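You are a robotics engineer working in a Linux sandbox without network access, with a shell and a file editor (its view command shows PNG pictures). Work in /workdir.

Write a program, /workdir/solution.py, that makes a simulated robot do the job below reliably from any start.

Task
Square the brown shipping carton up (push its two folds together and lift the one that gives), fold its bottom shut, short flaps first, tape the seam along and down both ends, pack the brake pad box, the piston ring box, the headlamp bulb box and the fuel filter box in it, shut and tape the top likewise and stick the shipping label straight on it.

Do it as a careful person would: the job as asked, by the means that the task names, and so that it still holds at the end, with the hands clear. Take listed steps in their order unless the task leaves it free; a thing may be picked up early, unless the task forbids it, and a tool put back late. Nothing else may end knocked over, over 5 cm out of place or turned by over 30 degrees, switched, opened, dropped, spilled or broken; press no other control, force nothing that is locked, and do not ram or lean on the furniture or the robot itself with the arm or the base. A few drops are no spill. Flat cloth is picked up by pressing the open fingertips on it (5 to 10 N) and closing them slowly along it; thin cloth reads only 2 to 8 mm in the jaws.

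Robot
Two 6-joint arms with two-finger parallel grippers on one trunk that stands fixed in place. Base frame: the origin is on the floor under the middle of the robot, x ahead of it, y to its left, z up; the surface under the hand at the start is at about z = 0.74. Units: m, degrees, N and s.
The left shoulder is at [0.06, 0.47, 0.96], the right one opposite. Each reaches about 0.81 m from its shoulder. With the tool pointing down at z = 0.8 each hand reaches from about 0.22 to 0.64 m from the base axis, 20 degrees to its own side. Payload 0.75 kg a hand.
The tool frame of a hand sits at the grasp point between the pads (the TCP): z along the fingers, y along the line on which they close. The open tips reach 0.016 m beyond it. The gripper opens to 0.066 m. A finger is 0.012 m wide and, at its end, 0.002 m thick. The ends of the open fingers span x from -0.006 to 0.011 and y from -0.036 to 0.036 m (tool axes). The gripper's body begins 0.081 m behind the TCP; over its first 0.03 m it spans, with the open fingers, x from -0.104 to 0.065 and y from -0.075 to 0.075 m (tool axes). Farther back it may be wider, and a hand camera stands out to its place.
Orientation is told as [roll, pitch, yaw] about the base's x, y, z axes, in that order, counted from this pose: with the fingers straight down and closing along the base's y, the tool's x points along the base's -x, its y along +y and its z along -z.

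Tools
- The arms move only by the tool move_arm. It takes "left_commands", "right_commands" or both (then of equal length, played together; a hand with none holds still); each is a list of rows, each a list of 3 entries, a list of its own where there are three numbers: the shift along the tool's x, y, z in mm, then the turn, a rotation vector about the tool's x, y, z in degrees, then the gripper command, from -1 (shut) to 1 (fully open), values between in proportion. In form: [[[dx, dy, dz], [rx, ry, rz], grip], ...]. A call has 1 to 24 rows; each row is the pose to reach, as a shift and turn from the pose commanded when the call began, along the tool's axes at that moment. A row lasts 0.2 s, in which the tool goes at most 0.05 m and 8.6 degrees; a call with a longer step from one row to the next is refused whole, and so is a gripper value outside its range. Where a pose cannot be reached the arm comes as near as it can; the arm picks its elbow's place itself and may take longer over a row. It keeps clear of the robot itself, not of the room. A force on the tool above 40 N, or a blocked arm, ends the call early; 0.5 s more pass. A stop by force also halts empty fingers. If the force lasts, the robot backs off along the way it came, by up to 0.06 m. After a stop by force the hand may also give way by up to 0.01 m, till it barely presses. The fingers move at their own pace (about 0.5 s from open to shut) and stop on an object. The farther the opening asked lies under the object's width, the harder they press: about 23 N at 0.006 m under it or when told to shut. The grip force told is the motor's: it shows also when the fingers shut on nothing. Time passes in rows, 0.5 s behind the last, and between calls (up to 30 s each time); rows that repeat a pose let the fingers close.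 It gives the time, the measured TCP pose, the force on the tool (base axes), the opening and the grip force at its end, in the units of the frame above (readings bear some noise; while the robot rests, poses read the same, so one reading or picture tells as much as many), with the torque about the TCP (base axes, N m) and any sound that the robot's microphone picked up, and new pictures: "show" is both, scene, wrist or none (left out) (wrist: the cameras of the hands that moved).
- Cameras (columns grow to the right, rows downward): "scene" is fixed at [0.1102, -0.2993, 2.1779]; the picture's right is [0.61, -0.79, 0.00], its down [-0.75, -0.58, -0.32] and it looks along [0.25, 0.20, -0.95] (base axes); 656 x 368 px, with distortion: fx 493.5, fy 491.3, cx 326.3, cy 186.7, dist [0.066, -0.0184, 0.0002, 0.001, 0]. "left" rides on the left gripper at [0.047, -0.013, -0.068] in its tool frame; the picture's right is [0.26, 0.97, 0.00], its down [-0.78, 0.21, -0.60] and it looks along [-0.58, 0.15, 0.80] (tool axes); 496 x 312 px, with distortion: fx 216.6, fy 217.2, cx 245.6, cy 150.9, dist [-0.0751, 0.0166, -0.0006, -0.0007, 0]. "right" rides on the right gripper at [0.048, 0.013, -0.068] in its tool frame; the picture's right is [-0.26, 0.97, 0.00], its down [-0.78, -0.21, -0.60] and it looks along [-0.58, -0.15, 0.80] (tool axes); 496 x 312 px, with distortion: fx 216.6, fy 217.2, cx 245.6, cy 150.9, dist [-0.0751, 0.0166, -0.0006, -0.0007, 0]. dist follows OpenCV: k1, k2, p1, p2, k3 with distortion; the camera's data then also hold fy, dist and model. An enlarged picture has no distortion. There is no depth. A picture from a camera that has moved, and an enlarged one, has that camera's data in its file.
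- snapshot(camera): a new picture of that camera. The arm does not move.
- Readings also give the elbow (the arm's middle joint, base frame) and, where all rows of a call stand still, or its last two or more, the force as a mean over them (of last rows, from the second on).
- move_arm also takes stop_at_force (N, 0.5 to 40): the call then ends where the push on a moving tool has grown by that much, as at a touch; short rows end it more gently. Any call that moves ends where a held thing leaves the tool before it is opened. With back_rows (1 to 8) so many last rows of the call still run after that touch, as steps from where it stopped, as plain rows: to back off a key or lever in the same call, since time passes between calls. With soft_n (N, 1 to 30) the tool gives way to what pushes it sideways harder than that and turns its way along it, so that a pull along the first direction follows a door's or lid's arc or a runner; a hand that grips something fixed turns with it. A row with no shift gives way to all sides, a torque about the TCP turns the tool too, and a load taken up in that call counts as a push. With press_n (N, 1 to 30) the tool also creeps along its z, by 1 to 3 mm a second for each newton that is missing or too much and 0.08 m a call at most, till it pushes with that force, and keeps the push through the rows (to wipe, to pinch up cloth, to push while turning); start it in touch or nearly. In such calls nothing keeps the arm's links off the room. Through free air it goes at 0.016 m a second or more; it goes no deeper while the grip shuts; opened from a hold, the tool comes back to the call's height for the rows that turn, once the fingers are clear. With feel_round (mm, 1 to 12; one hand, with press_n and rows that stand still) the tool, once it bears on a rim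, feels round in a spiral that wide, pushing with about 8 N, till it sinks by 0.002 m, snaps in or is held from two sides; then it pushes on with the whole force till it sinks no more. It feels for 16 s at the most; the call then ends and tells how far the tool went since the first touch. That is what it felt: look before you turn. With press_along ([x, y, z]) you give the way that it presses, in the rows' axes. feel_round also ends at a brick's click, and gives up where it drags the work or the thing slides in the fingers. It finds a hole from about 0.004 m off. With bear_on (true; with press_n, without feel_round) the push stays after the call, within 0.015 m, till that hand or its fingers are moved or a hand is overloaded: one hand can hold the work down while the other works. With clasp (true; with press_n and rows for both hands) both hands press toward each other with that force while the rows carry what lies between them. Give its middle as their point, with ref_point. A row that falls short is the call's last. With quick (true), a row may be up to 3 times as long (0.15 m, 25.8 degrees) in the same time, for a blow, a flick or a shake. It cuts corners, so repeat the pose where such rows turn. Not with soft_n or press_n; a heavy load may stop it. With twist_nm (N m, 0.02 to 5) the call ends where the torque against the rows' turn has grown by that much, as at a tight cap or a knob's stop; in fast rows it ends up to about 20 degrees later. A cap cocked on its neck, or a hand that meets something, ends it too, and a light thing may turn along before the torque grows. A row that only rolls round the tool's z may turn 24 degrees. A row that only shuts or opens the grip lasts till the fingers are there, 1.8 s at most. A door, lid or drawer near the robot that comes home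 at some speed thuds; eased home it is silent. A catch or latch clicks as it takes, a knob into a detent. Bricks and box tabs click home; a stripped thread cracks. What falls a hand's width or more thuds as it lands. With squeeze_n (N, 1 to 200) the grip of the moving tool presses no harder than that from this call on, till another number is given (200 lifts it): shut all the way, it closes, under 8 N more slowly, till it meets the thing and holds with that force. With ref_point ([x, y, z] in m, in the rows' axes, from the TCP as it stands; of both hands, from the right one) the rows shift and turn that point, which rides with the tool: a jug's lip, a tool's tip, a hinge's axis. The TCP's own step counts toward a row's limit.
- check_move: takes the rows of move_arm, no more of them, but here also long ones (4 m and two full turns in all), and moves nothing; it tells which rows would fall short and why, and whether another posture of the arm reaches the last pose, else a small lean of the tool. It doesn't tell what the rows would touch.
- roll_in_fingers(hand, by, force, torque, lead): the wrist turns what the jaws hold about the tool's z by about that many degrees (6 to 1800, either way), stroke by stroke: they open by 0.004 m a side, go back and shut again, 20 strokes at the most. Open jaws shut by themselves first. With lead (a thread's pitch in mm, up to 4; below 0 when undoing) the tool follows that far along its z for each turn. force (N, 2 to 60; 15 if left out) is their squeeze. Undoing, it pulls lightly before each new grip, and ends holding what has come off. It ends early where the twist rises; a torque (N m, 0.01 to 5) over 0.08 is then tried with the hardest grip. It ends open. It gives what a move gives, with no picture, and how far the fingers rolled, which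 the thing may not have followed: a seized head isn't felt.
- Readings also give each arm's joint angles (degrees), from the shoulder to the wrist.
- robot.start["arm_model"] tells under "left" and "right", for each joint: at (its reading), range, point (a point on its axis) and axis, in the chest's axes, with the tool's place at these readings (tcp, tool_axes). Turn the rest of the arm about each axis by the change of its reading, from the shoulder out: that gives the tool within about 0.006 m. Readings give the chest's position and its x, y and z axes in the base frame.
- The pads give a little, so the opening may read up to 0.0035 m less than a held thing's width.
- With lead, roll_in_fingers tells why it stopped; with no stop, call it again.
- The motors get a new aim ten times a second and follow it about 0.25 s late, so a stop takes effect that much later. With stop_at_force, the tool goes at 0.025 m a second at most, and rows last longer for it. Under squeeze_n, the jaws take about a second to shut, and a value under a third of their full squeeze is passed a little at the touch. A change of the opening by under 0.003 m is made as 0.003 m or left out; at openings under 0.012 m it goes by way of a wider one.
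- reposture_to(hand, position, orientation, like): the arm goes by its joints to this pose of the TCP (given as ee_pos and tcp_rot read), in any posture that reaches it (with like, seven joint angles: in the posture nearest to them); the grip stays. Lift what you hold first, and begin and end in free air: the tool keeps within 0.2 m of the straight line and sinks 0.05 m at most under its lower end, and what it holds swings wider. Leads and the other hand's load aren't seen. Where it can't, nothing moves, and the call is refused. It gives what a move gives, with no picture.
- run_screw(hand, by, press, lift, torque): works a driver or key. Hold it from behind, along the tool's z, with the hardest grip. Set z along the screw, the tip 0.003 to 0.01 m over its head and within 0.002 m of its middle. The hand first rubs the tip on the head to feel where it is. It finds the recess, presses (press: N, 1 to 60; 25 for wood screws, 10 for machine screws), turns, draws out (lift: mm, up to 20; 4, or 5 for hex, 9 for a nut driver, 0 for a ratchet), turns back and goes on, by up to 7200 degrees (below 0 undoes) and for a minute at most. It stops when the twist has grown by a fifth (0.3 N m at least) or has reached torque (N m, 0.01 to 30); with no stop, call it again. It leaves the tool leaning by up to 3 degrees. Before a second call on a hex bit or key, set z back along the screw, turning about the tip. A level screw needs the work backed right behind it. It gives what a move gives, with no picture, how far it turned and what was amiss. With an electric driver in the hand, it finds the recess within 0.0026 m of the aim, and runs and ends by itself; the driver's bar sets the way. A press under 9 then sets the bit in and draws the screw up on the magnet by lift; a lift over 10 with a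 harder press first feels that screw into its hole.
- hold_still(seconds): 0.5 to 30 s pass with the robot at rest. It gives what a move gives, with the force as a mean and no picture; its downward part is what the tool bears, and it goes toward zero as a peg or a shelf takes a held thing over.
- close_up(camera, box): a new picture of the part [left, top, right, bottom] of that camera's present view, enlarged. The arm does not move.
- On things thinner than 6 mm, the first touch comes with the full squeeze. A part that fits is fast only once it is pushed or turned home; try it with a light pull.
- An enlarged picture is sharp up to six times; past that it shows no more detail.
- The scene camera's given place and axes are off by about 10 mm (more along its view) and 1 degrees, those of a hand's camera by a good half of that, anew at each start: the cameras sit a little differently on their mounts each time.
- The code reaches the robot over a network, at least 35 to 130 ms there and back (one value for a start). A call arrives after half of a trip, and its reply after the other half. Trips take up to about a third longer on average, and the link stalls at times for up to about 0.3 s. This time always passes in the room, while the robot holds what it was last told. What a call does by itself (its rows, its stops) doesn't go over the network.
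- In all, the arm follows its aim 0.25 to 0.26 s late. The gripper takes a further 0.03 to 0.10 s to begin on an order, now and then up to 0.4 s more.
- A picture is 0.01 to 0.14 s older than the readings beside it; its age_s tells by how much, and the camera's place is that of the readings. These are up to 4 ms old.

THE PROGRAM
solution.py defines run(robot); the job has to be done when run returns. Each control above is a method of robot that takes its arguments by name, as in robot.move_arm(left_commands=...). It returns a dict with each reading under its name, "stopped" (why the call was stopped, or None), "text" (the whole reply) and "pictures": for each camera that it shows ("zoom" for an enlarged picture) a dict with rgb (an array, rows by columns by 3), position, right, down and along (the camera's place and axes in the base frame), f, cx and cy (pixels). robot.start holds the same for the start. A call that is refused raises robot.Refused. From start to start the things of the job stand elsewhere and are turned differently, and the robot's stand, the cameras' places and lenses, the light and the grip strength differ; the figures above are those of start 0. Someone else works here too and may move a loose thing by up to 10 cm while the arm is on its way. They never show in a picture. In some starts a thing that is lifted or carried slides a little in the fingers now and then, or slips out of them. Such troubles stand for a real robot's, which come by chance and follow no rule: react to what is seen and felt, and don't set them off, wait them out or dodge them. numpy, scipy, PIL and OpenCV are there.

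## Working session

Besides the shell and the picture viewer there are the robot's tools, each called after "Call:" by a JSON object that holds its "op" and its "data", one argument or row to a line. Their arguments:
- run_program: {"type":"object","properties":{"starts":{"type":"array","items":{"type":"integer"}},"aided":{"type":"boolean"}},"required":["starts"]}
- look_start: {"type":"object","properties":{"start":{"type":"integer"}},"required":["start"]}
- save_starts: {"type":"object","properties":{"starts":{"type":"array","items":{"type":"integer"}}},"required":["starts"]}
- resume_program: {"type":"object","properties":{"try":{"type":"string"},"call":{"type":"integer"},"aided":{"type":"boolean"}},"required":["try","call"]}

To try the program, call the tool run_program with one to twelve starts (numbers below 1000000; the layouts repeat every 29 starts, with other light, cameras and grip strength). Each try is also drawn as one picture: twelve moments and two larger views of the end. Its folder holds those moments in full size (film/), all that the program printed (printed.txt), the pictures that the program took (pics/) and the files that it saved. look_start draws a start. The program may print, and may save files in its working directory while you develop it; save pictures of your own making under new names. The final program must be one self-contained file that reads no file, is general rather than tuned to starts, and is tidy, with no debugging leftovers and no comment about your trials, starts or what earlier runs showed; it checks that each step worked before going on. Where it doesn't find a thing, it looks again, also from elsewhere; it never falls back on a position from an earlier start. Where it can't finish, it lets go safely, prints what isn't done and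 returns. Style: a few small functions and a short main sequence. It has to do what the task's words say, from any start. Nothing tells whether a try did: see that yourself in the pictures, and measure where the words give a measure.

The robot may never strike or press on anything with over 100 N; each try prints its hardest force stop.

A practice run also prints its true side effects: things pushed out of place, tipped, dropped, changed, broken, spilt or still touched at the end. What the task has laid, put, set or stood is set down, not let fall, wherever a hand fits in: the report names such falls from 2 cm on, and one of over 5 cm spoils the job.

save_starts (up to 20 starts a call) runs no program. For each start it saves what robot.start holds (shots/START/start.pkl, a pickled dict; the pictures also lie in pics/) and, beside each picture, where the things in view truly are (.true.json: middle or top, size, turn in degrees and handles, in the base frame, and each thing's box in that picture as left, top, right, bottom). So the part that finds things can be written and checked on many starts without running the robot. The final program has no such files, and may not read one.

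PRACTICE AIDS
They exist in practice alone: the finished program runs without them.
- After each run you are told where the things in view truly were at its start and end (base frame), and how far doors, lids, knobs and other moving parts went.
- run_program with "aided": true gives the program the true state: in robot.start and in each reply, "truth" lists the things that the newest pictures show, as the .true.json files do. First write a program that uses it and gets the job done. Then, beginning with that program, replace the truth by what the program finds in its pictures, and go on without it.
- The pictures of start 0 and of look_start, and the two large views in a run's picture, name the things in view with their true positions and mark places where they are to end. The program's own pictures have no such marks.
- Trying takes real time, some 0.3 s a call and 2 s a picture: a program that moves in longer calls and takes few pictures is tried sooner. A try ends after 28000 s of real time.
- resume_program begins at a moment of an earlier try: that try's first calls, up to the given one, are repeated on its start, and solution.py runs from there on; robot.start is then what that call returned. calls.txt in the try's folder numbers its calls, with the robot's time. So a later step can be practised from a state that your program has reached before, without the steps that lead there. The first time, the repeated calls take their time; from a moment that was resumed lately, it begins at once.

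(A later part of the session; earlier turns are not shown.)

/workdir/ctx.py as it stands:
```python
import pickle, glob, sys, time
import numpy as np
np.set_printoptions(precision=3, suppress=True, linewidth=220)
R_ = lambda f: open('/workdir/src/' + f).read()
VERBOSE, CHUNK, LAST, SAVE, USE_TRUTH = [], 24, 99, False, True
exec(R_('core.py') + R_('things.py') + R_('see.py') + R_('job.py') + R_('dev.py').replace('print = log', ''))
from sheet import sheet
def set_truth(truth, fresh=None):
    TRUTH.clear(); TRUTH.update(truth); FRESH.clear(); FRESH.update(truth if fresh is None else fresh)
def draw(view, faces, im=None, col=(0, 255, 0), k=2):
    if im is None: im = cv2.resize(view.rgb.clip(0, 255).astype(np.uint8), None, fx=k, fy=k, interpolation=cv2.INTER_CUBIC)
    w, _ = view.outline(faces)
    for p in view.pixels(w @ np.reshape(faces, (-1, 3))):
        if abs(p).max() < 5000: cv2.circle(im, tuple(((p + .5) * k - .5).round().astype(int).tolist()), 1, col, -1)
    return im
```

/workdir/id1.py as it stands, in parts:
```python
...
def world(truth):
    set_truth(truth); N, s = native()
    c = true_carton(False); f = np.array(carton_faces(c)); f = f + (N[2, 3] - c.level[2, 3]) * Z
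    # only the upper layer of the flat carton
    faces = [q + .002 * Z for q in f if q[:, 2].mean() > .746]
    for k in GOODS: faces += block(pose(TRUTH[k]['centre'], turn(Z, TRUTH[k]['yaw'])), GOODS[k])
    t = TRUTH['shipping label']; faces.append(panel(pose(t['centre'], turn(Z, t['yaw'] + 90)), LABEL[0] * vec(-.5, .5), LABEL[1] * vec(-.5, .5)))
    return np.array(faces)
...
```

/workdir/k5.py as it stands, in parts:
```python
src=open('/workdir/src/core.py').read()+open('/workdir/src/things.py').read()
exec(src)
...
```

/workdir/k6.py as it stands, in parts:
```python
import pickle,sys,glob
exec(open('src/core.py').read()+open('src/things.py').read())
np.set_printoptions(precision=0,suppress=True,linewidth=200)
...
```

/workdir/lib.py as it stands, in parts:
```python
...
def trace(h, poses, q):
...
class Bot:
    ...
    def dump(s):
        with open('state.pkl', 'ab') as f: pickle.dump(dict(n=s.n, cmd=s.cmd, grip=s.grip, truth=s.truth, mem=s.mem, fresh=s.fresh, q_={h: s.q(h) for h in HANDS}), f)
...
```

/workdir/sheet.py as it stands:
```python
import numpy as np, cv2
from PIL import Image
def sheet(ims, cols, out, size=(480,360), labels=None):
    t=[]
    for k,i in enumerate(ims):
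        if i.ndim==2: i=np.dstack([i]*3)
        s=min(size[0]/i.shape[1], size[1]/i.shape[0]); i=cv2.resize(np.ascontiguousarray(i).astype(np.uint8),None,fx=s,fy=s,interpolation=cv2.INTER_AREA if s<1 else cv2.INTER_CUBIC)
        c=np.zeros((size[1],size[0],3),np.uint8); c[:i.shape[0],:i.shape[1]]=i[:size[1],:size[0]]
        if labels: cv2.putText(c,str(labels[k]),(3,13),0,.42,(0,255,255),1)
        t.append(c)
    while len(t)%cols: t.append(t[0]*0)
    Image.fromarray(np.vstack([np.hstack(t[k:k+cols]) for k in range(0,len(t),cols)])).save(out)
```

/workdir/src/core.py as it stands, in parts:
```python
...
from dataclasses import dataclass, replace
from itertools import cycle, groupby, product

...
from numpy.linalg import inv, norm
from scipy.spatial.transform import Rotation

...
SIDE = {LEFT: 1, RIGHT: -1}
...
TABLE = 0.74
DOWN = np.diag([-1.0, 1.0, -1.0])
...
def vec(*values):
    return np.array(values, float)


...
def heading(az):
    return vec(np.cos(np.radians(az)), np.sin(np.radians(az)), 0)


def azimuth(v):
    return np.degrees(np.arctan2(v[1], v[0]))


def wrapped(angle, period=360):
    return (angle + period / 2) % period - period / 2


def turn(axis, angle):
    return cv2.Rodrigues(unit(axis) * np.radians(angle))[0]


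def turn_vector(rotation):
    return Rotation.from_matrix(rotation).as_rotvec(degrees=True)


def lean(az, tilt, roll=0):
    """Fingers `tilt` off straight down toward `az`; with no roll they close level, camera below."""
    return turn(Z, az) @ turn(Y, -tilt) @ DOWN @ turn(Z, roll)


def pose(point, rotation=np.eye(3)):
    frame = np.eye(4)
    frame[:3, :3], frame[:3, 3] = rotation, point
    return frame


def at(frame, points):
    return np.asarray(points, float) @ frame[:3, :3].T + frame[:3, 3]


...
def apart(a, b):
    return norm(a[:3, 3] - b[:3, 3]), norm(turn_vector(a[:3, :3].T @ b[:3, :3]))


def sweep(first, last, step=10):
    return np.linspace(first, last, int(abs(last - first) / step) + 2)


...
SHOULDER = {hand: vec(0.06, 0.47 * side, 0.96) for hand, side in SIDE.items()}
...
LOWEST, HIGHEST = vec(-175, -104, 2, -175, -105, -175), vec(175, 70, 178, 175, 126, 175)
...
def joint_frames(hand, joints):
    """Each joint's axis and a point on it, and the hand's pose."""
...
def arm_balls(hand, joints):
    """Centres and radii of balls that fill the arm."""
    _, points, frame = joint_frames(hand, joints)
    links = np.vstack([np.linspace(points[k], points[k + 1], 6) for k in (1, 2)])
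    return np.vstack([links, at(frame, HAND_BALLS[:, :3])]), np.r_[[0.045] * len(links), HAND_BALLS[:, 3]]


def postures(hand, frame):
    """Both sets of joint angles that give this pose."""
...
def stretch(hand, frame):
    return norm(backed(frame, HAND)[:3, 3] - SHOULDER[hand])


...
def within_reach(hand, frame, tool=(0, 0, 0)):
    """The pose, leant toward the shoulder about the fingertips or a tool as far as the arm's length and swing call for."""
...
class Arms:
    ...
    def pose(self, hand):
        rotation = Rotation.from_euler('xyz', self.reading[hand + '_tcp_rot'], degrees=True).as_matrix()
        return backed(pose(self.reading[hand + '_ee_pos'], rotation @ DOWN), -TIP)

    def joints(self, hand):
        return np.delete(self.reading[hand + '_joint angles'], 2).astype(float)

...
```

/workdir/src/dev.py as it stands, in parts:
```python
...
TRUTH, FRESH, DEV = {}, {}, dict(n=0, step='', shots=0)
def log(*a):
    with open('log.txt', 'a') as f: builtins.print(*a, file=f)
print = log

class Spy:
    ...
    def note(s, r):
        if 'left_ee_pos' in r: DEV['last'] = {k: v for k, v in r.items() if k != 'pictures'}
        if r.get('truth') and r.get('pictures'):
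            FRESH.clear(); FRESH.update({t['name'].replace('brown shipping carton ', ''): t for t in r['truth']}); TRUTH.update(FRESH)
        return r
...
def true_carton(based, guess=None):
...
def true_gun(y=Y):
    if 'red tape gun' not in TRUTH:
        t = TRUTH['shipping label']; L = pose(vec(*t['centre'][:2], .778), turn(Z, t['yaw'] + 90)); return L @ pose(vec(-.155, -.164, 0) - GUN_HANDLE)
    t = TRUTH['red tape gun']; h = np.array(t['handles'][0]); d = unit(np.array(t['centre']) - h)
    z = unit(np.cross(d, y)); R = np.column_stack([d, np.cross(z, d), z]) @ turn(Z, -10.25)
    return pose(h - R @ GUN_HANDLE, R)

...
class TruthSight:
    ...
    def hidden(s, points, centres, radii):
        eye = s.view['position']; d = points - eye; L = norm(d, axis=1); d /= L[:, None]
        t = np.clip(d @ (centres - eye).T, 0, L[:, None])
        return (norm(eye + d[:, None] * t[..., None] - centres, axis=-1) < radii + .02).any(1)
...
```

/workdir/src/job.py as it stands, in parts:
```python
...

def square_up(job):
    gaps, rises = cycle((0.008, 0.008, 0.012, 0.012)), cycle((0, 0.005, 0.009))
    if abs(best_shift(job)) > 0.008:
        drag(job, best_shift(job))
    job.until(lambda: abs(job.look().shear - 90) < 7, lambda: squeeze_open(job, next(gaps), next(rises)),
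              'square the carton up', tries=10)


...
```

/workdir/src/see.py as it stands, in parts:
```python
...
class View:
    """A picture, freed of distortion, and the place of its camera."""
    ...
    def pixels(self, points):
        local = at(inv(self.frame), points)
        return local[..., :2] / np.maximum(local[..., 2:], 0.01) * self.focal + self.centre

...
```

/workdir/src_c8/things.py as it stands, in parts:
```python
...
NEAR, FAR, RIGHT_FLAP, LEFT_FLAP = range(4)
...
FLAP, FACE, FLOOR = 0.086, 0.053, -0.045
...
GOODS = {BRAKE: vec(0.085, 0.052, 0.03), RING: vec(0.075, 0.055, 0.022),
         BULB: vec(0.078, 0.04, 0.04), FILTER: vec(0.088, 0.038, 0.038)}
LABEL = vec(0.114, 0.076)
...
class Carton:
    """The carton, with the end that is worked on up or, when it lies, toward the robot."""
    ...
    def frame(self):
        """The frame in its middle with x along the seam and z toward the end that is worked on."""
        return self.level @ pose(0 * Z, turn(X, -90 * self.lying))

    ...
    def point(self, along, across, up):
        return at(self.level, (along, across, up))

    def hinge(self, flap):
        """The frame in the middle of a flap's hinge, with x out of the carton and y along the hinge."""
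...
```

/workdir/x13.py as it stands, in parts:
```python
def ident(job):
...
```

View /workdir/v/a.png

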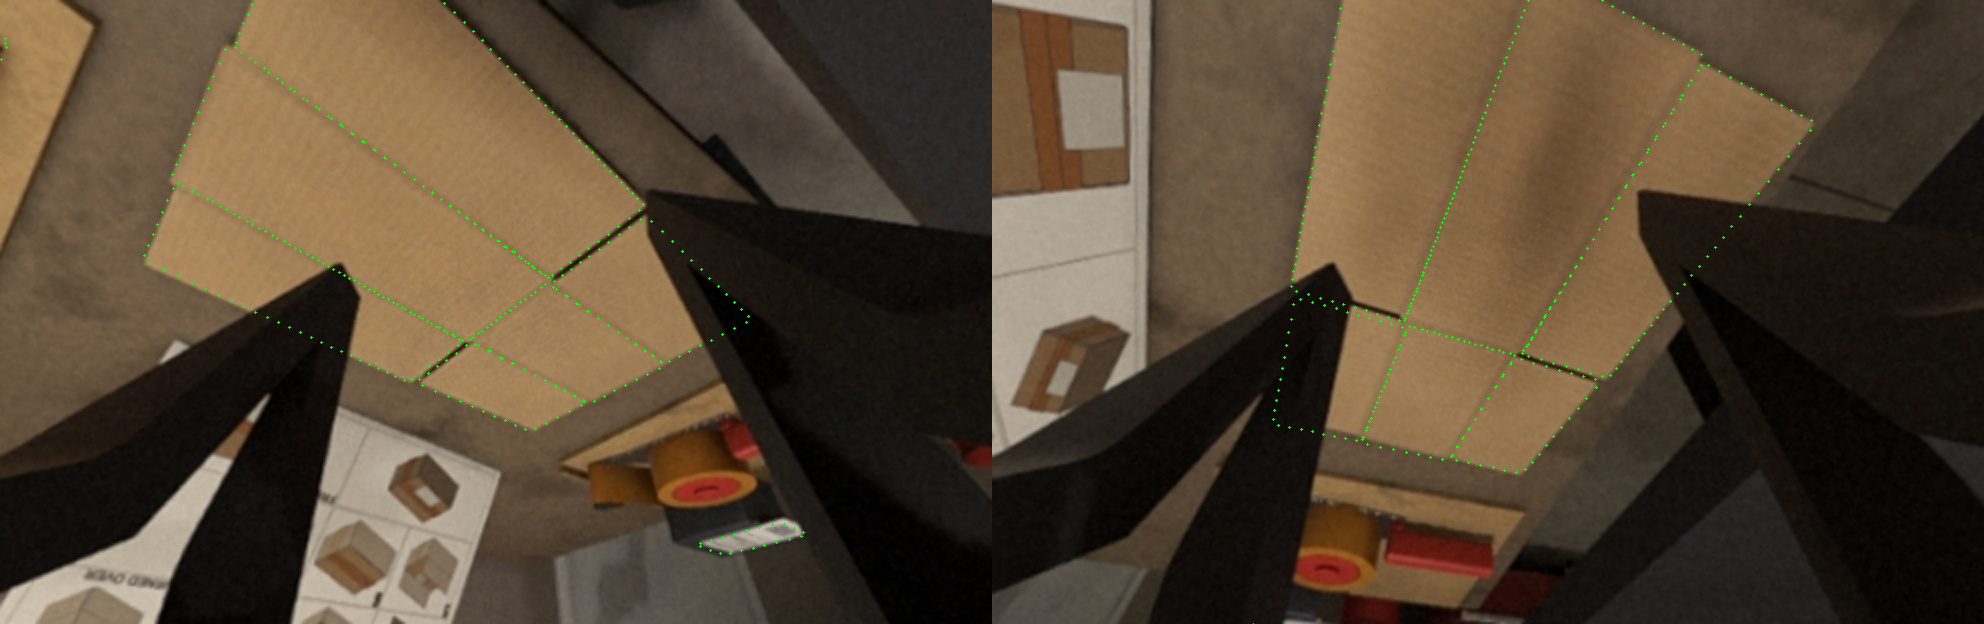

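```bash
cd /workdir; export OMP_NUM_THREADS=1 OPENBLAS_NUM_THREADS=1
cat > cal1.py <<'E'
exec(open('ctx.py').read())
import json
def delta(p): return pose(p[:3], cv2.Rodrigues(np.radians(p[3:6]))[0])
C = pickle.load(open('v/cams3.pkl', 'rb'))
print('FK vs reading', np.max([apart(joint_frames(d['hand'], d['q'])[2], d['pose']) for d in C[1:]], 0))
MOUNT = {d['hand']: inv(d['pose']) @ d['read'] for d in C[1:]}
LAY = []
for s in range(29):
    T = json.load(open(glob.glob(f'shots/{s}/pics/*scene*.true.json')[0])); T = T if isinstance(T, list) else T.get('things', T)
    set_truth({t['name'].replace('brown shipping carton ', ''): t for t in T}); LAY.append(true_carton(False))
SD = vec(.005, .005, .005, .4, .4, .4, 1.3, .8, .8, 2.5, 1.5, 2.5)
def jac(f, n): f0 = f(np.zeros(n)); return np.array([(f(np.eye(n)[k] * 1e-3) - f0) / 1e-3 for k in range(n)]).T
def view_pose(hand, c, az, tilt, roll, dist):
    target = c.point(.06 * SIDE[hand], 0, 0); s = SIDE[hand]
    R = lean(azimuth(target - SHOULDER[hand]) + s * az, tilt, s * roll)
    return pose(target - R @ vec(-.4 * dist, 0, dist), R)
def info(hand, c, spec):
    f = view_pose(hand, c, *spec); q = postures(hand, f)[0]
    if f[2, 3] < .86 or not .25 < stretch(hand, f) < .585 or not .22 < f[0, 3] < .56 or min(*(q - LOWEST), *(HIGHEST - q)) < 6 or abs(q[4]) < 20: return None
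    P = c.point(*np.array(list(product((-.2, .035, .2), (-.135, 0, .135), (.005,)))).T[:, 0]); P = at(c.level, list(product((-.2, -.08, .035, .2), (-.135, 0, .135), (.005,))))
    L = at(inv(f @ MOUNT[hand]), P); uv = L[:, :2] / L[:, 2:] * 217; P = P[(L[:, 2] > .05) & (abs(uv[:, 0]) < 240) & (uv[:, 1] > -150) & (uv[:, 1] < 60)]
    if len(P) < 7: return None
    def g(p):
        L = at(inv(joint_frames(hand, q + p[6:12] * SD[6:])[2] @ MOUNT[hand] @ delta(p[:6] * SD[:6])) @ c.level @ delta(vec(p[12] * .03, p[13] * .03, 0, 0, 0, p[14] * 3)) @ inv(c.level), P); return (L[:, :2] / L[:, 2:] * 217).ravel()
    J = jac(g, 15) / 1.2; return J.T @ J
def work(hand, c):
    s = SIDE[hand]; out = []
    for p, az, tilt, roll in (((.38, .08, .87), -80, 55, 0), ((.38, .1, .8), -110, 70, 180), ((.4, .15, .76), -90, 15, 0), ((.4, .05, .95), -45, 20, 90), ((.4, .35, .78), 0, 10, 180), ((.5, .45, .82), 0, 68, -90), ((.35, 0, .9), 0, 45, 0)):
        q = postures(hand, within_reach(hand, pose(vec(*p) * (1, s, 1), lean(az * s, tilt, roll * s))))[0]
        out.append(jac(lambda p: at(c.level @ inv(c.level @ delta(vec(p[12] * .03, p[13] * .03, 0, 0, 0, p[14] * 3))), joint_frames(hand, q + p[6:12] * SD[6:])[2][:3, 3]), 15))
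    q = postures(hand, pose((.4, .25 * s, .85), DOWN))[0]; ref = jac(lambda p: joint_frames(hand, q + p[6:12] * SD[6:])[2][:3, 3], 15) / .003
    return np.vstack(out), np.eye(15) + ref.T @ ref
CASES = [(h, LAY[k]) for h in SIDE for k in np.argsort([c.y for c in LAY])[[0, 14, 28]].tolist() + np.argsort([c.x for c in LAY])[[0, 28]].tolist()]
W = [work(*case) for case in CASES]
specs = list(product((-60, -30, 0, 30, 60), (-15, 0, 20, 40, 55), (0, 60, -60, 120, -120, 160, -160), (.2, .26)))
I = {}
for sp in specs:
    got = [info(h, c, sp) for h, c in CASES]
    if sum(g is None for g in got) <= 2: I[sp] = [0 if g is None else g for g in got]
print(len(I), 'feasible')
def rms(ch): return np.array([np.sqrt(np.trace(w @ inv(p + sum(I[s][k] for s in ch)) @ w.T) / 7) * 1000 for k, (w, p) in enumerate(W)])
ch = []
for n in range(7):
    ch.append(min(I, key=lambda s: rms(ch + [s]).mean()))
    for k in range(len(ch)): ch[k] = min(I, key=lambda s: rms(ch[:k] + [s] + ch[k + 1:]).mean())
    print(n + 1, rms(ch).round(1), ch, [sum(np.isscalar(g) for g in I[s]) for s in ch])
E
python3 cal1.py
```

```text
FK vs reading [0.001 0.202]
78 feasible
1 [ 9.   9.3 10.5  9.   9.3 11.6  9.6  9.2 11.6 10.7] [(-60, 40, -60, 0.2)] [0]
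2 [4.3 3.7 3.6 4.3 4.1 3.4 3.6 4.1 3.4 3.6] [(-60, 40, -60, 0.2), (30, 40, -160, 0.2)] [0, 0]
3 [2.6 2.3 2.4 2.6 2.8 2.3 2.3 2.7 2.3 2.4] [(-60, 40, -60, 0.2), (60, 55, 160, 0.2), (-30, 55, 120, 0.2)] [0, 0, 0]
4 [2.  1.8 1.8 2.  2.1 2.3 1.8 2.2 2.3 1.9] [(-60, 40, -60, 0.2), (60, 55, 160, 0.2), (-30, 55, 120, 0.2), (-30, 40, -60, 0.2)] [0, 0, 0, 2]
5 [1.6 1.4 1.5 1.6 2.2 2.  1.4 2.2 2.  1.4] [(-60, 40, -60, 0.2), (60, 55, -160, 0.2), (-30, 55, 120, 0.2), (-30, 40, -60, 0.2), (30, 55, -160, 0.2)] [0, 2, 0, 2, 2]
6 [1.5 1.3 1.4 1.5 1.9 1.7 1.3 1.9 1.7 1.3] [(-60, 40, -60, 0.2), (60, 55, -160, 0.2), (-30, 55, 120, 0.2), (-30, 40, 0, 0.26), (30, 55, -160, 0.2), (0, 20, -60, 0.2)] [0, 2, 0, 2, 2, 0]
7 [1.4 1.2 1.3 1.4 1.7 1.6 1.3 1.6 1.6 1.3] [(-60, 40, -60, 0.2), (60, 55, -160, 0.2), (-30, 55, 120, 0.2), (-30, 40, 0, 0.26), (30, 40, 60, 0.2), (0, 20, -60, 0.2), (60, 55, 160, 0.2)] [0, 2, 0, 2, 2, 0, 0]
```

```bash
cd /workdir; export OMP_NUM_THREADS=1 OPENBLAS_NUM_THREADS=1; python3 - <<'E'
exec(open('id1.py').read().split("if __name__")[0])
D = pickle.load(open('runs/130_start0/ident.pkl', 'rb')); C = pickle.load(open('v/cams0.pkl', 'rb')); world(D[-1]['truth']); G = true_gun()
ims=[]
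for k,z in ((42,.017),(42,.029),(32,.017)):
    v = View(D[k]['pic']); v.frame = C[k]['cam']; v.eye = v.frame[:3,3]
    gx, gy = np.meshgrid(np.arange(-.32,.04,.0005), np.arange(.14,-.04,-.0005))
    px = v.pixels(at(G, np.dstack([gx, gy, gx*0+z]))).astype(np.float32)
    im = cv2.remap(v.rgb, px[...,0], px[...,1], cv2.INTER_CUBIC).clip(0,255).astype(np.uint8)
    im[::40,::4]=(0,255,255); im[::4,::40]=(0,255,255); ims.append(im)
ims.append(D[6]['pic']['rgb'])
for f in ('129_start3/0185','129_start3/0204','129_start3/0225'): ims.append(pickle.load(open(glob.glob(f'runs/{f}*pkl')[0],'rb'))['zoom']['rgb'])
ims.append(pickle.load(open(sorted(glob.glob(f'runs/129_start15/*held.pkl'))[0],'rb'))['zoom']['rgb'])
sheet(ims,2,'v/a.png',(720,360))
E
```

```text
(no output)
```

View /workdir/v/a.png

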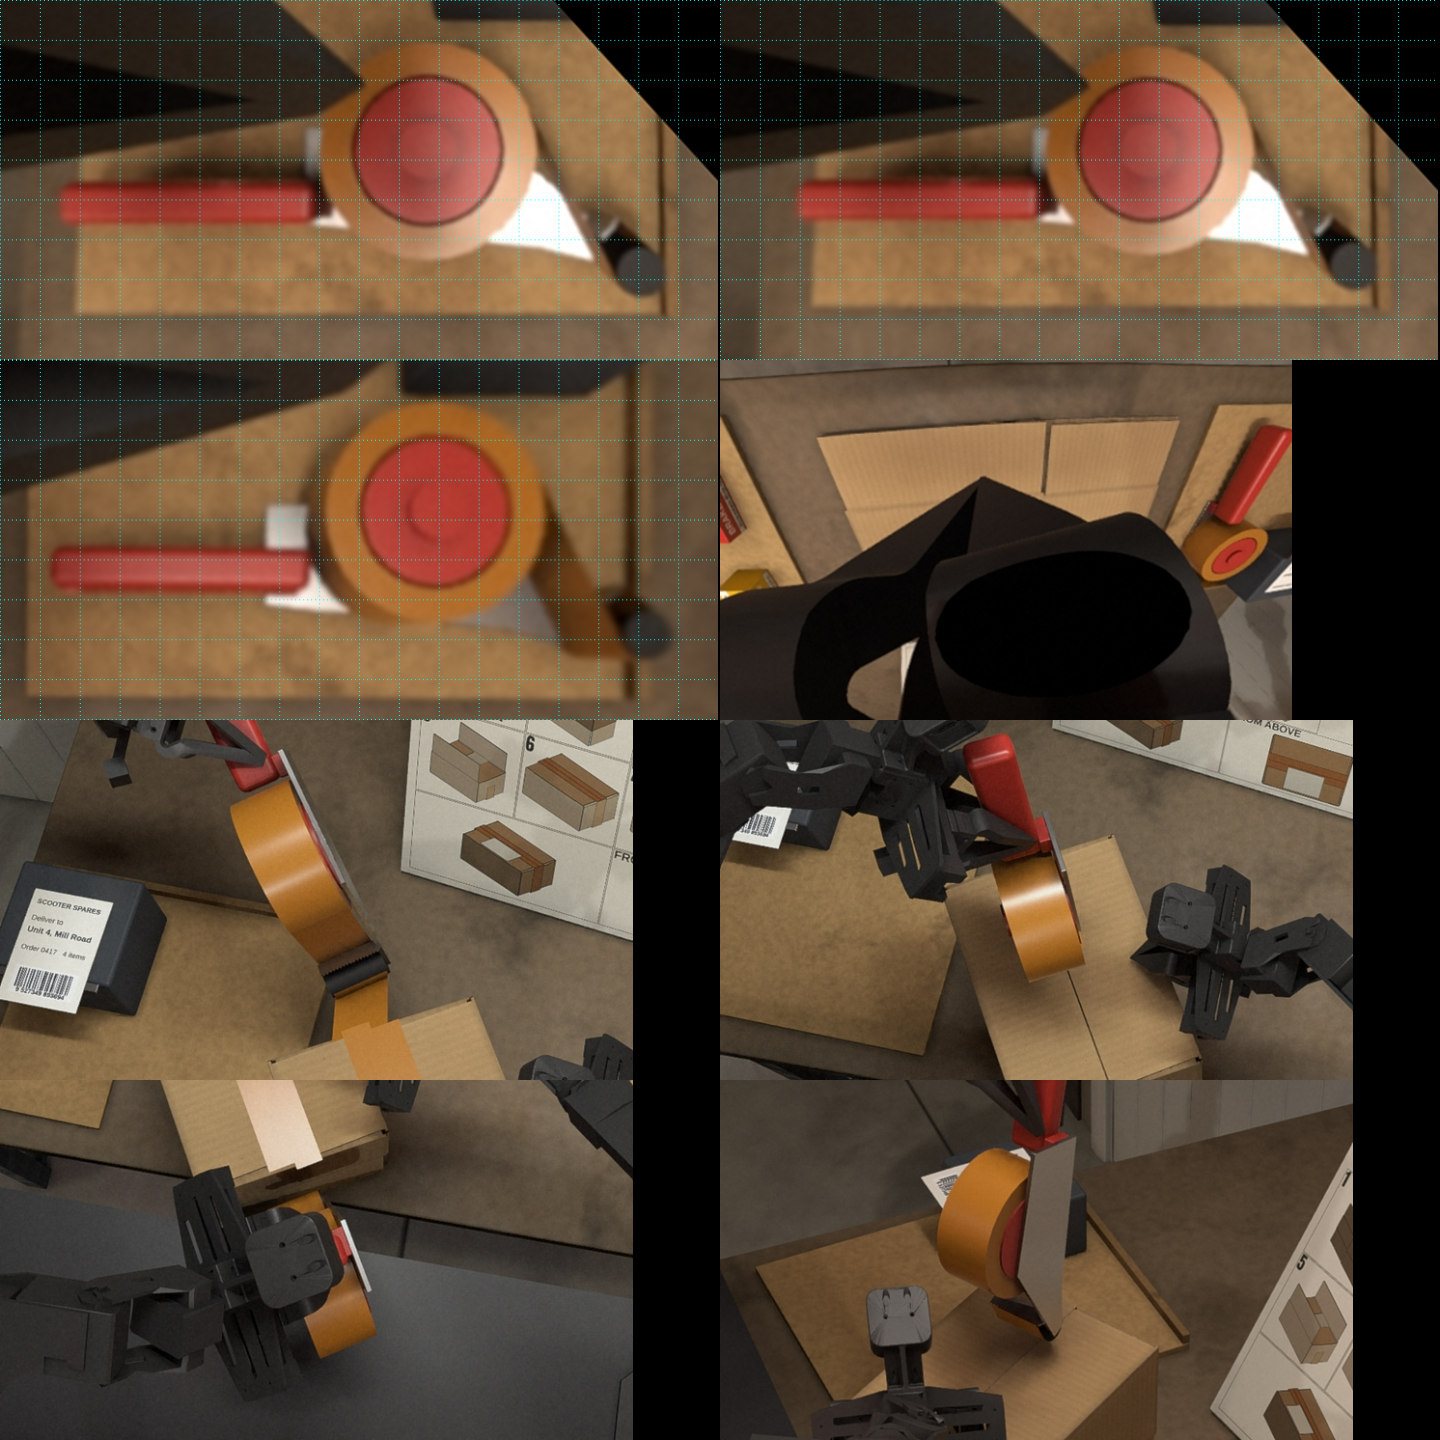

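```bash
cd /workdir; cp -r src src_c9; cat > src/see.py <<'E'


def panel(frame, xs, ys):
    """The corners of a rectangle in a frame's xy plane."""
    return at(frame, [(xs[i], ys[j], 0) for i, j in ((0, 0), (1, 0), (1, 1), (0, 1))])


def sheet(frame, size):
    return [panel(frame, size[0] * vec(-0.5, 0.5), size[1] * vec(-0.5, 0.5))]


def block(frame, size):
    return [sheet(frame @ pose(side * size[k] / 2 * axis, np.roll(np.eye(3), -k - 1, 1)), np.roll(size, -k - 1))[0]
            for k, axis in enumerate((X, Y, Z)) for side in (-1, 1)]


def circle(frame, centre, radius):
    """Slivers along a circle in a frame's xy plane."""
    return [panel(frame @ pose(centre, turn(Z, az)), (radius, radius + 1e-4), radius * vec(-0.2, 0.2)) for az in np.arange(0, 360, 22.5)]


def carton_faces(carton):
    faces = []
    for flap, angle in enumerate(carton.flaps):
        half, depth = (0.085, 0.094) if flap in (NEAR, FAR) else (0.12, 0.102)
        wall, width = carton.hinge(flap) @ pose(0 * Z, turn(Y, -90)), (0.003 - half, half - 0.003)
        faces += [panel(wall, (-depth, 0), (-half, half)), panel(wall @ pose(0 * Z, turn(Y, -angle)), (0, FLAP), width)]
        faces += [] if carton.based else [panel(wall, (-depth - FLAP, -depth), width)]
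    return [face + 0.002 * Z for face in faces if face[:, 2].mean() > TABLE + 0.006] if carton.shear < 5 else faces


def gun_faces(frame):
    roll = [face for up, radius in ((0.028, 0.054), (0.028, 0.037), (-0.022, 0.054)) for face in circle(frame, vec(-0.104, 0.061, up), radius)]
    return block(frame @ pose((-0.229, 0.035, 0)), vec(0.125, 0.02, 0.032)) + roll


# ---------------------------------------------------------------- seeing

SCENE = 'scene'
DIRECTIONS, BLURS = 12, (1, 2.5, 6, 15)
FINE, MEDIUM, COARSE = range(3)


def in_sight(eye, points, faces):
    """Which points no face hides."""
    origins, sides, rays = faces[:, 0] - eye, faces[:, (1, 3)] - faces[:, :1], points - eye
    normals = np.cross(sides[:, 0], sides[:, 1])
    shares = (origins * normals).sum(1) / (rays @ normals.T + 1e-15)
    hidden = (1 - shares) * norm(rays, axis=1, keepdims=True) > 0.005
    for side in sides.swapaxes(0, 1):
        hidden &= np.abs((shares * (rays @ side.T) - (origins * side).sum(1)) / (side ** 2).sum(1) - 0.5) < 0.5
    return ~hidden.any(1)


class View:
    """A picture, freed of distortion, and the place of its camera. A shape is a function from values to faces."""

    def __init__(self, picture, frame):
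        self.focal, self.centre = vec(picture['f'], picture.get('fy', picture['f'])), vec(picture['cx'], picture['cy'])
        lens = np.vstack([np.c_[np.diag(self.focal), self.centre], Z])
        self.rgb = cv2.undistort(picture['rgb'], lens, picture.get('dist', np.zeros(5))).astype(np.float32)
        self.frame, self.eye, self.covered = frame, frame[:3, 3], np.zeros(self.rgb.shape[:2], np.uint8)

    def pixels(self, points):
        local = at(inv(self.frame), points)
        return local[..., :2] / np.maximum(local[..., 2:], 0.01) * self.focal + self.centre

    def on_level(self, pixel, height):
        """Where the ray through a pixel meets a level plane."""
        ray = self.frame[:3, :3] @ np.append((pixel - self.centre) / self.focal, 1)
        return self.eye + ray * (height - self.eye[2]) / ray[2]

    def shows(self, points):
        return self.sample(1 - self.covered, self.pixels(points)) > 0

    @staticmethod
    def sample(image, pixels):
        return cv2.remap(image, np.float32(pixels).reshape(1, -1, 2), None, cv2.INTER_NEAREST)[0]

    @cached_property
    def colour(self):
        """Brightness, red against green and green against blue, as logarithms so that shade changes only the first."""
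        red, green, blue = cv2.split(np.log(cv2.GaussianBlur(self.rgb, (0, 0), 0.8) + 12))
        return cv2.merge([green, red - green, green - blue])

    @cached_property
    def edges(self):
        """For each blur and direction, how much more edge there is at a pixel than around it."""
        slopes = [cv2.Sobel(self.colour * np.float32((1, 2, 2)), -1, *order) for order in ((1, 0), (0, 1))]
        spots, maps = np.dstack(np.meshgrid(*[np.arange(-8.0, 9)] * 2)), []
        for across in (heading(180 * k / DIRECTIONS)[:2] for k in range(DIRECTIONS)):
            line = np.exp(-(spots @ across) ** 2 - (spots ** 2).sum(2) / 32)
            edge = norm(cv2.filter2D(cv2.addWeighted(slopes[0], across[0], slopes[1], across[1], 0), -1, line / line.sum()), axis=2)
            edge /= cv2.GaussianBlur(edge, (0, 0), 3) + 2 * np.median(edge)
            blurred = [cv2.GaussianBlur(edge, (0, 0), blur) for blur in BLURS]
            maps.append([np.pad((1 - self.covered) * (fine - coarse), 1) for fine, coarse in zip(blurred, blurred[1:])])
        return np.ascontiguousarray(np.swapaxes(maps, 0, 1))

    def outline(self, faces):
        """Points every few pixels on the edges in sight, as weights of the faces' corners, and the edges' directions."""
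        corners = np.reshape(faces, (-1, 3))
        first = np.arange(len(corners))
        last = first + np.where(first % 4 == 3, -3, 1)
        ways = self.pixels(corners[last]) - self.pixels(corners[first])
        counts = np.minimum(norm(ways, axis=1) / 6, 50).round().astype(int)
        edges = np.repeat(first, counts)
        shares = ((np.arange(len(edges)) - (counts.cumsum() - counts)[edges] + 0.5) / counts[edges])[:, None]
        weights = np.eye(len(corners))[edges] * (1 - shares) + np.eye(len(corners))[last[edges]] * shares
        directions = np.round((azimuth(ways.T) + 90) * DIRECTIONS / 180).astype(int)[edges] % DIRECTIONS
        seen = in_sight(self.eye, weights @ corners, np.array(faces))
        return weights[seen], directions[seen]

    def evidence(self, pixels, directions, level):
        _, height, width = self.edges[level].shape
        columns, rows = (np.clip(pixels[..., k] + 1.5, 0, size - 1).astype(int) for k, size in enumerate((width, height)))
        return self.edges[level].take((directions * height + rows) * width + columns)

    def support(self, faces, level=FINE):
        """How much the picture bears out each point of an outline."""
        weights, directions = self.outline(faces)
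        return self.evidence(self.pixels(weights @ np.reshape(faces, (-1, 3))), directions, level)

    def scorer(self, shape, values, units, level):
        """A function that scores steps from these values, with the shape's picture taken as linear in them."""
        weights, directions = self.outline(shape(values))
        here, *moved = (self.pixels(weights @ np.reshape(shape(values + step / 10), (-1, 3))) for step in (0, *units))
        slopes = 10 * (np.array(moved) - here).reshape(len(units), -1)
        return lambda steps: self.evidence(here + (steps @ slopes).reshape(len(steps), -1, 2), directions, level).sum(1)

    def improve(self, shape, values, spread, level, cost=lambda values: 0, count=200):
        """A random search that narrows in on better values."""
        score, random = self.scorer(shape, values, np.diag(spread), level), np.random.default_rng(0)
        best, cloud = 0 * spread, np.eye(len(spread))
        for _ in range(5):
            steps = np.vstack([best, best + random.normal(size=(count, len(cloud))) @ cloud])
            elite = steps[np.argsort(cost(values + steps * spread) - score(steps))[:count // 10]]
            best, cloud = elite[0], (elite - elite.mean(0)) / np.sqrt(len(elite) / 1.5)
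        return values + best * spread

    def refine(self, shape, values, spread, **options):
        for level, share in ((MEDIUM, 1), (MEDIUM, 0.5), (FINE, 0.3), (FINE, 0.15)):
            values = self.improve(shape, values, share * vec(*spread), level, **options)
        return values

    def places(self, shape, guess, reach, turns, count=5):
        """The likeliest few values within reach of a guess that begins with x, y and azimuth."""
        step, units = 5 * norm(self.eye - (*guess[:2], TABLE)) / self.focal[0], np.eye(len(guess))
        grid, found = np.array(list(product(*(np.arange(-size, size, step) for size in reach)))), []
        for values in guess + np.outer(turns, units[2]):
            scores = self.scorer(shape, values, units[:2] * step, COARSE)(grid / step)
            for _ in range(3):
                best = grid[scores.argmax()]
                found.append((scores.max(), values + best @ units[:2]))
                scores[norm(grid - best, axis=1) < 3 * step] = -np.inf
        return [values for _, values in sorted(found, key=lambda entry: -entry[0])[:count]]

    def find(self, faces, height, guess, reach, turns):
        """The frame of a thing that lies level at this height, and the picture's mean support for it."""
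        def frame(values):
            return pose((*values[:2], height), turn(Z, values[2]))

        def shape(values):
            return at(frame(values), model)

        model = np.array(faces(np.eye(4)))
        fits = [self.refine(shape, values, (0.008, 0.008, 4)) for values in self.places(shape, vec(*guess), reach, turns, 8)]
        best = max(fits, key=lambda values: self.support(shape(values)).sum())
        return frame(best), self.support(shape(best)).mean()

    def carton(self, guess, reach=0.11):
        """The carton of this kind that fits best, and how well."""
        def state(values):
            return replace(guess, x=values[0], y=values[1], az=values[2], shear=values[3], flaps=tuple(values[4:]))

        def shape(values):
            return carton_faces(state(values))

        def cost(values):
            return np.abs(values - first) @ vec(20, 20, 0.05, 0.05, *[0.02] * 4)

        def merit(values):
            return self.support(shape(values)).sum() - cost(values)

        first, spread = vec(guess.x, guess.y, guess.az, guess.shear, *guess.flaps), vec(0.006, 0.006, 3, 5, 5, 5, 5, 5)
        fits = [self.refine(shape, values, spread, cost=cost)
                for values in [first, *self.places(shape, first, (reach, reach), sweep(-24, 24, 6.1), 4)]]
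        best = max(fits, key=merit)
        for flap in range(4, 8) if not guess.lying else ():
            best = max([best] + [np.r_[best[:flap], angle, best[flap + 1:]] for angle in range(-48, 106, 3)], key=merit)
        best = self.refine(shape, best, spread / 2, cost=cost)
        return state(best), merit(best)
E
sed -i 's/^from itertools import cycle, groupby, product/from functools import cached_property\nfrom itertools import cycle, groupby, product/; s/^from scipy.spatial.transform import Rotation/from scipy.optimize import least_squares\nfrom scipy.spatial.transform import Rotation/' src/core.py
cat > ctx.py <<'E'
import pickle, glob, sys, time, os, json
import numpy as np
np.set_printoptions(precision=3, suppress=True, linewidth=220)
R_ = lambda f: open('/workdir/src/' + f).read()
VERBOSE, CHUNK, LAST, SAVE, USE_TRUTH = [], 24, 99, False, True
exec(R_('core.py') + R_('things.py') + R_('see.py') + R_('job.py') + R_('dev.py').replace('print = log', ''))
cv2.setNumThreads(1)
from sheet import sheet as montage
def set_truth(truth, fresh=None):
    TRUTH.clear(); TRUTH.update(truth); FRESH.clear(); FRESH.update(truth if fresh is None else fresh)
def given(p): return pose(p['position'], np.column_stack([p[w] for w in ('right', 'down', 'along')]))
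def draw(view, faces, im=None, col=(0, 255, 0), k=1):
    if im is None: im = cv2.resize(view.rgb.clip(0, 255).astype(np.uint8), None, fx=k, fy=k, interpolation=cv2.INTER_CUBIC)
    w, _ = view.outline(faces)
    for p in view.pixels(w @ np.reshape(faces, (-1, 3))):
        if abs(p).max() < 5000: cv2.circle(im, tuple(((p + .5) * k - .5).round().astype(int).tolist()), 1, col, -1)
    return im
def delta(p): return pose(p[:3], cv2.Rodrigues(np.radians(p[3:6]))[0])
def true_label(): t = TRUTH['shipping label']; return pose(t['centre'], turn(Z, t['yaw'] + 90))
def world():
    faces = carton_faces(true_carton(False))
    for k in GOODS:
        if k in TRUTH: faces += block(pose(TRUTH[k]['centre'], turn(Z, TRUTH[k]['yaw'])), GOODS[k])
    if 'shipping label' in TRUTH: faces += sheet(true_label(), LABEL)
    return np.array(faces)
def start_truth(s):
    T = json.load(open(glob.glob(f'shots/{s}/pics/*scene*.true.json')[0])); T = T if isinstance(T, list) else T.get('things', T)
    set_truth({t['name'].replace('brown shipping carton ', ''): t for t in T}); return pickle.load(open(f'shots/{s}/start.pkl', 'rb'))
def cover(v, last):
    for hand in SIDE:
        c, r = arm_balls(hand, np.delete(last[hand + '_joint angles'], 2).astype(float))
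        for p, a in zip(v.pixels(c), r * v.focal[0] / norm(c - v.eye, axis=1)): cv2.circle(v.covered, p.round().astype(int).tolist(), int(a), 1, -1)
def scene_fix(v, faces):
    """Transform that takes the given scene camera to the true one."""
    pivot = vec(.45, 0, .75)
    def move(p): return pose(pivot) @ delta(p) @ pose(-pivot)
    shape = lambda p: at(move(p), faces)
    best = []
    for seed in range(6):
        p = (seed > 0) * np.random.default_rng(seed).normal(size=6) * vec(.015, .015, .003, .2, .2, .5)
        p = v.improve(shape, p, vec(.02, .02, .01, .3, .3, 1), COARSE, count=600)
        p = v.refine(shape, p, (.008, .008, .012, .4, .4, .8), count=400, cost=lambda p: ((p[..., 3:5] / .5) ** 2).sum(-1) * .5); best.append((v.support(shape(p)).sum(), p))
    return inv(move(max(best, key=lambda b: b[0])[1]))
E
cat > fix.py <<'E'
exec(open('ctx.py').read())
F = {}
for s in range(29):
    st = start_truth(s); p = st['pictures']['scene']; v = View(p, given(p)); cover(v, st); F[s] = scene_fix(v, world()); E = inv(given(p)) @ F[s] @ given(p)
    print(s, (E[:3, 3] * 1000).round(), turn_vector(E[:3, :3]).round(1), end=' | ')
pickle.dump(F, open('v/fix.pkl', 'wb'))
E
export OMP_NUM_THREADS=1 OPENBLAS_NUM_THREADS=1; time python3 fix.py
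```

```text
0 [-12.  -7.   2.] [ 0.1 -0.5 -0.9] | 1 [ 6. 10. -4.] [-0.3  0.4  0.4] | 2 [17. -5. 23.] [-0.5  0.5  0.3] | 3 [-12.  -2. -14.] [-0.4  0.8  0.7] | 4 [ 0. -9. -4.] [-0.2  0.4  0.2] | 5 [-0. -2.  2.] [ 0.3 -0.1  0.5] | 6 [23.  7. -2.] [-0.6  0.  -0.9] | 7 [-1. 17.  7.] [0.3 0.3 0.7] | 8 [-6.  5. -9.] [ 0.2 -0.8 -0.2] | 9 [-13.  10.   2.] [-0.  -0.4 -0.3] | 10 [ 6. -2. 17.] [ 0.2 -0.4 -0.5] | 11 [ 0. 22. -6.] [-0.1  0.2 -0.6] | 12 [  6. -14.   3.] [-0.3  0.3 -0.3] | 13 [ 2.  5. 11.] [-0.3  0.3 -1.5] | 14 [-8. 10.  4.] [-0.4  0.3  0.2] | 15 [27.  1.  9.] [-0.6 -0.2 -0.4] | 16 [-7.  1.  8.] [-0.2 -0.1 -0. ] | 17 [ 3.  7. 15.] [-0.7 -0.1 -1. ] | 18 [ 1.  6. -8.] [-0.5  0.2 -0.3] | 19 [-4.  5. -3.] [-0.2  0.5  0.1] | 20 [  5.  12. -19.] [-0.3  0.   0.1] | 21 [-6.  1. -5.] [-0.2 -0.5 -0.8] | 22 [ 8. -9. -1.] [-0.6  0.1  0.6] | 23 [ 2. -6. 11.] [-0.3 -0.   0.2] | 24 [-16.  14.  -8.] [-0.1  0.8  0.4] | 25 [-9. -3. 14.] [ 0.2 -0.3  0.1] | 26 [  3. -25.   2.] [-0.2 -0.   0.3] | 27 [ 19. -20.  -9.] [0.  0.1 0.2] | 28 [ -4. -12. -12.] [-0.6 -0.4 -0.4] | 
real	0m52.458s
user	0m48.452s
sys	0m3.639s
```

```bash
cd /workdir; cat > ev1.py <<'E'
exec(open('ctx.py').read())
F = pickle.load(open('v/fix.pkl', 'rb'))
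files = sorted(f for r in ('115', '122', '123', '124', '125', '126', '128', '129') for f in glob.glob(f'runs/{r}_start*/*carton.pkl'))
part = int(sys.argv[1]); ims, labs = [], []
for f in files[part::2]:
    d = pickle.load(open(f, 'rb')); s = int(f.split('/')[1].split('start')[1]); set_truth(d['truth'], d['fresh'])
    if not d.get('guess'): continue
    gs = [Carton(**g) for g in d['guess']]; t = true_carton(any(g.based for g in gs), gs[0]); tilt = DEV['tilt']
    v = View(d['zoom'], F[s] @ given(d['zoom'])); cover(v, d['last']); t0 = time.time()
    if gs[0].lying and not gs[0].based and 'square_up' in f: gs = [replace(gs[0], shear=sh) for sh in (2, 30, 60, 90)]
    c, m = max((v.carton(g) for g in gs), key=lambda r: r[1])
    e = vec(1000 * (c.x - t.x), 1000 * (c.y - t.y), wrapped(c.az - t.az, 180), c.shear - t.shear, *np.subtract(c.flaps, t.flaps))
    bad = (c.lying != t.lying) or (abs(e) > (5, 5, 2, 4, 9, 9, 9, 9)).any()
    print('*' if bad else ' ', f[5:-11].replace('start', ''), 'L' * int(t.lying) + 'B' * int(t.based), f'm{m:.0f} q{v.support(carton_faces(c)).mean():.2f}', e.round().astype(int), f'{time.time() - t0:.1f}s', f'tilt {tilt}' * bool(tilt > 2))
    if bad: ims.append(draw(v, carton_faces(t), draw(v, carton_faces(c)), (255, 0, 0))); labs.append(f[5:-11])
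if ims: montage(ims[:12], 3, f'v/a{part}.png', (656, 373), labs)
E
export OMP_NUM_THREADS=1 OPENBLAS_NUM_THREADS=1; (python3 ev1.py 0 > v/e0.txt 2>&1 & python3 ev1.py 1 > v/e1.txt 2>&1; wait); sort -k1.3 v/e0.txt v/e1.txt | sed 's/  */ /g' | cut -c1-100
```

```text
 ~~~~~~~~^^^
 ~~~~~~~~^^^
 ~~~^^^^^^^^^^^^^^^^^^^^^^^^^^^^^^^^^^^^^^^^^^^^^^^
 ~~~^^^^^^^^^^^^^^^^^^^^^^^^^^^^^^^^^^^^^^^^^^^^^^^
 c, m = max((v.carton(g) for g in gs), key=lambda r: r[1])
 c, m = max((v.carton(g) for g in gs), key=lambda r: r[1])
 c, m = max((v.carton(g) for g in gs), key=lambda r: r[1])
 c, m = max((v.carton(g) for g in gs), key=lambda r: r[1])
 File "/workdir/ev1.py", line 11, in <genexpr>
 File "/workdir/ev1.py", line 11, in <genexpr>
 File "/workdir/ev1.py", line 11, in <module>
 File "/workdir/ev1.py", line 11, in <module>
 File "<string>", line 498, in in_sight
 File "<string>", line 562, in outline
 File "<string>", line 577, in scorer
 File "<string>", line 578, in <genexpr>
 File "<string>", line 578, in scorer
 File "<string>", line 584, in improve
 File "<string>", line 584, in improve
 File "<string>", line 594, in refine
 File "<string>", line 594, in refine
 File "<string>", line 637, in carton
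 File "<string>", line 637, in carton
Traceback (most recent call last):
Traceback (most recent call last):
IndexError: too many indices for array: array is 1-dimensional, but 2 were indexed
ValueError: matmul: Input operand 1 has a mismatch in its core dimension 0, with gufunc signature (n
```

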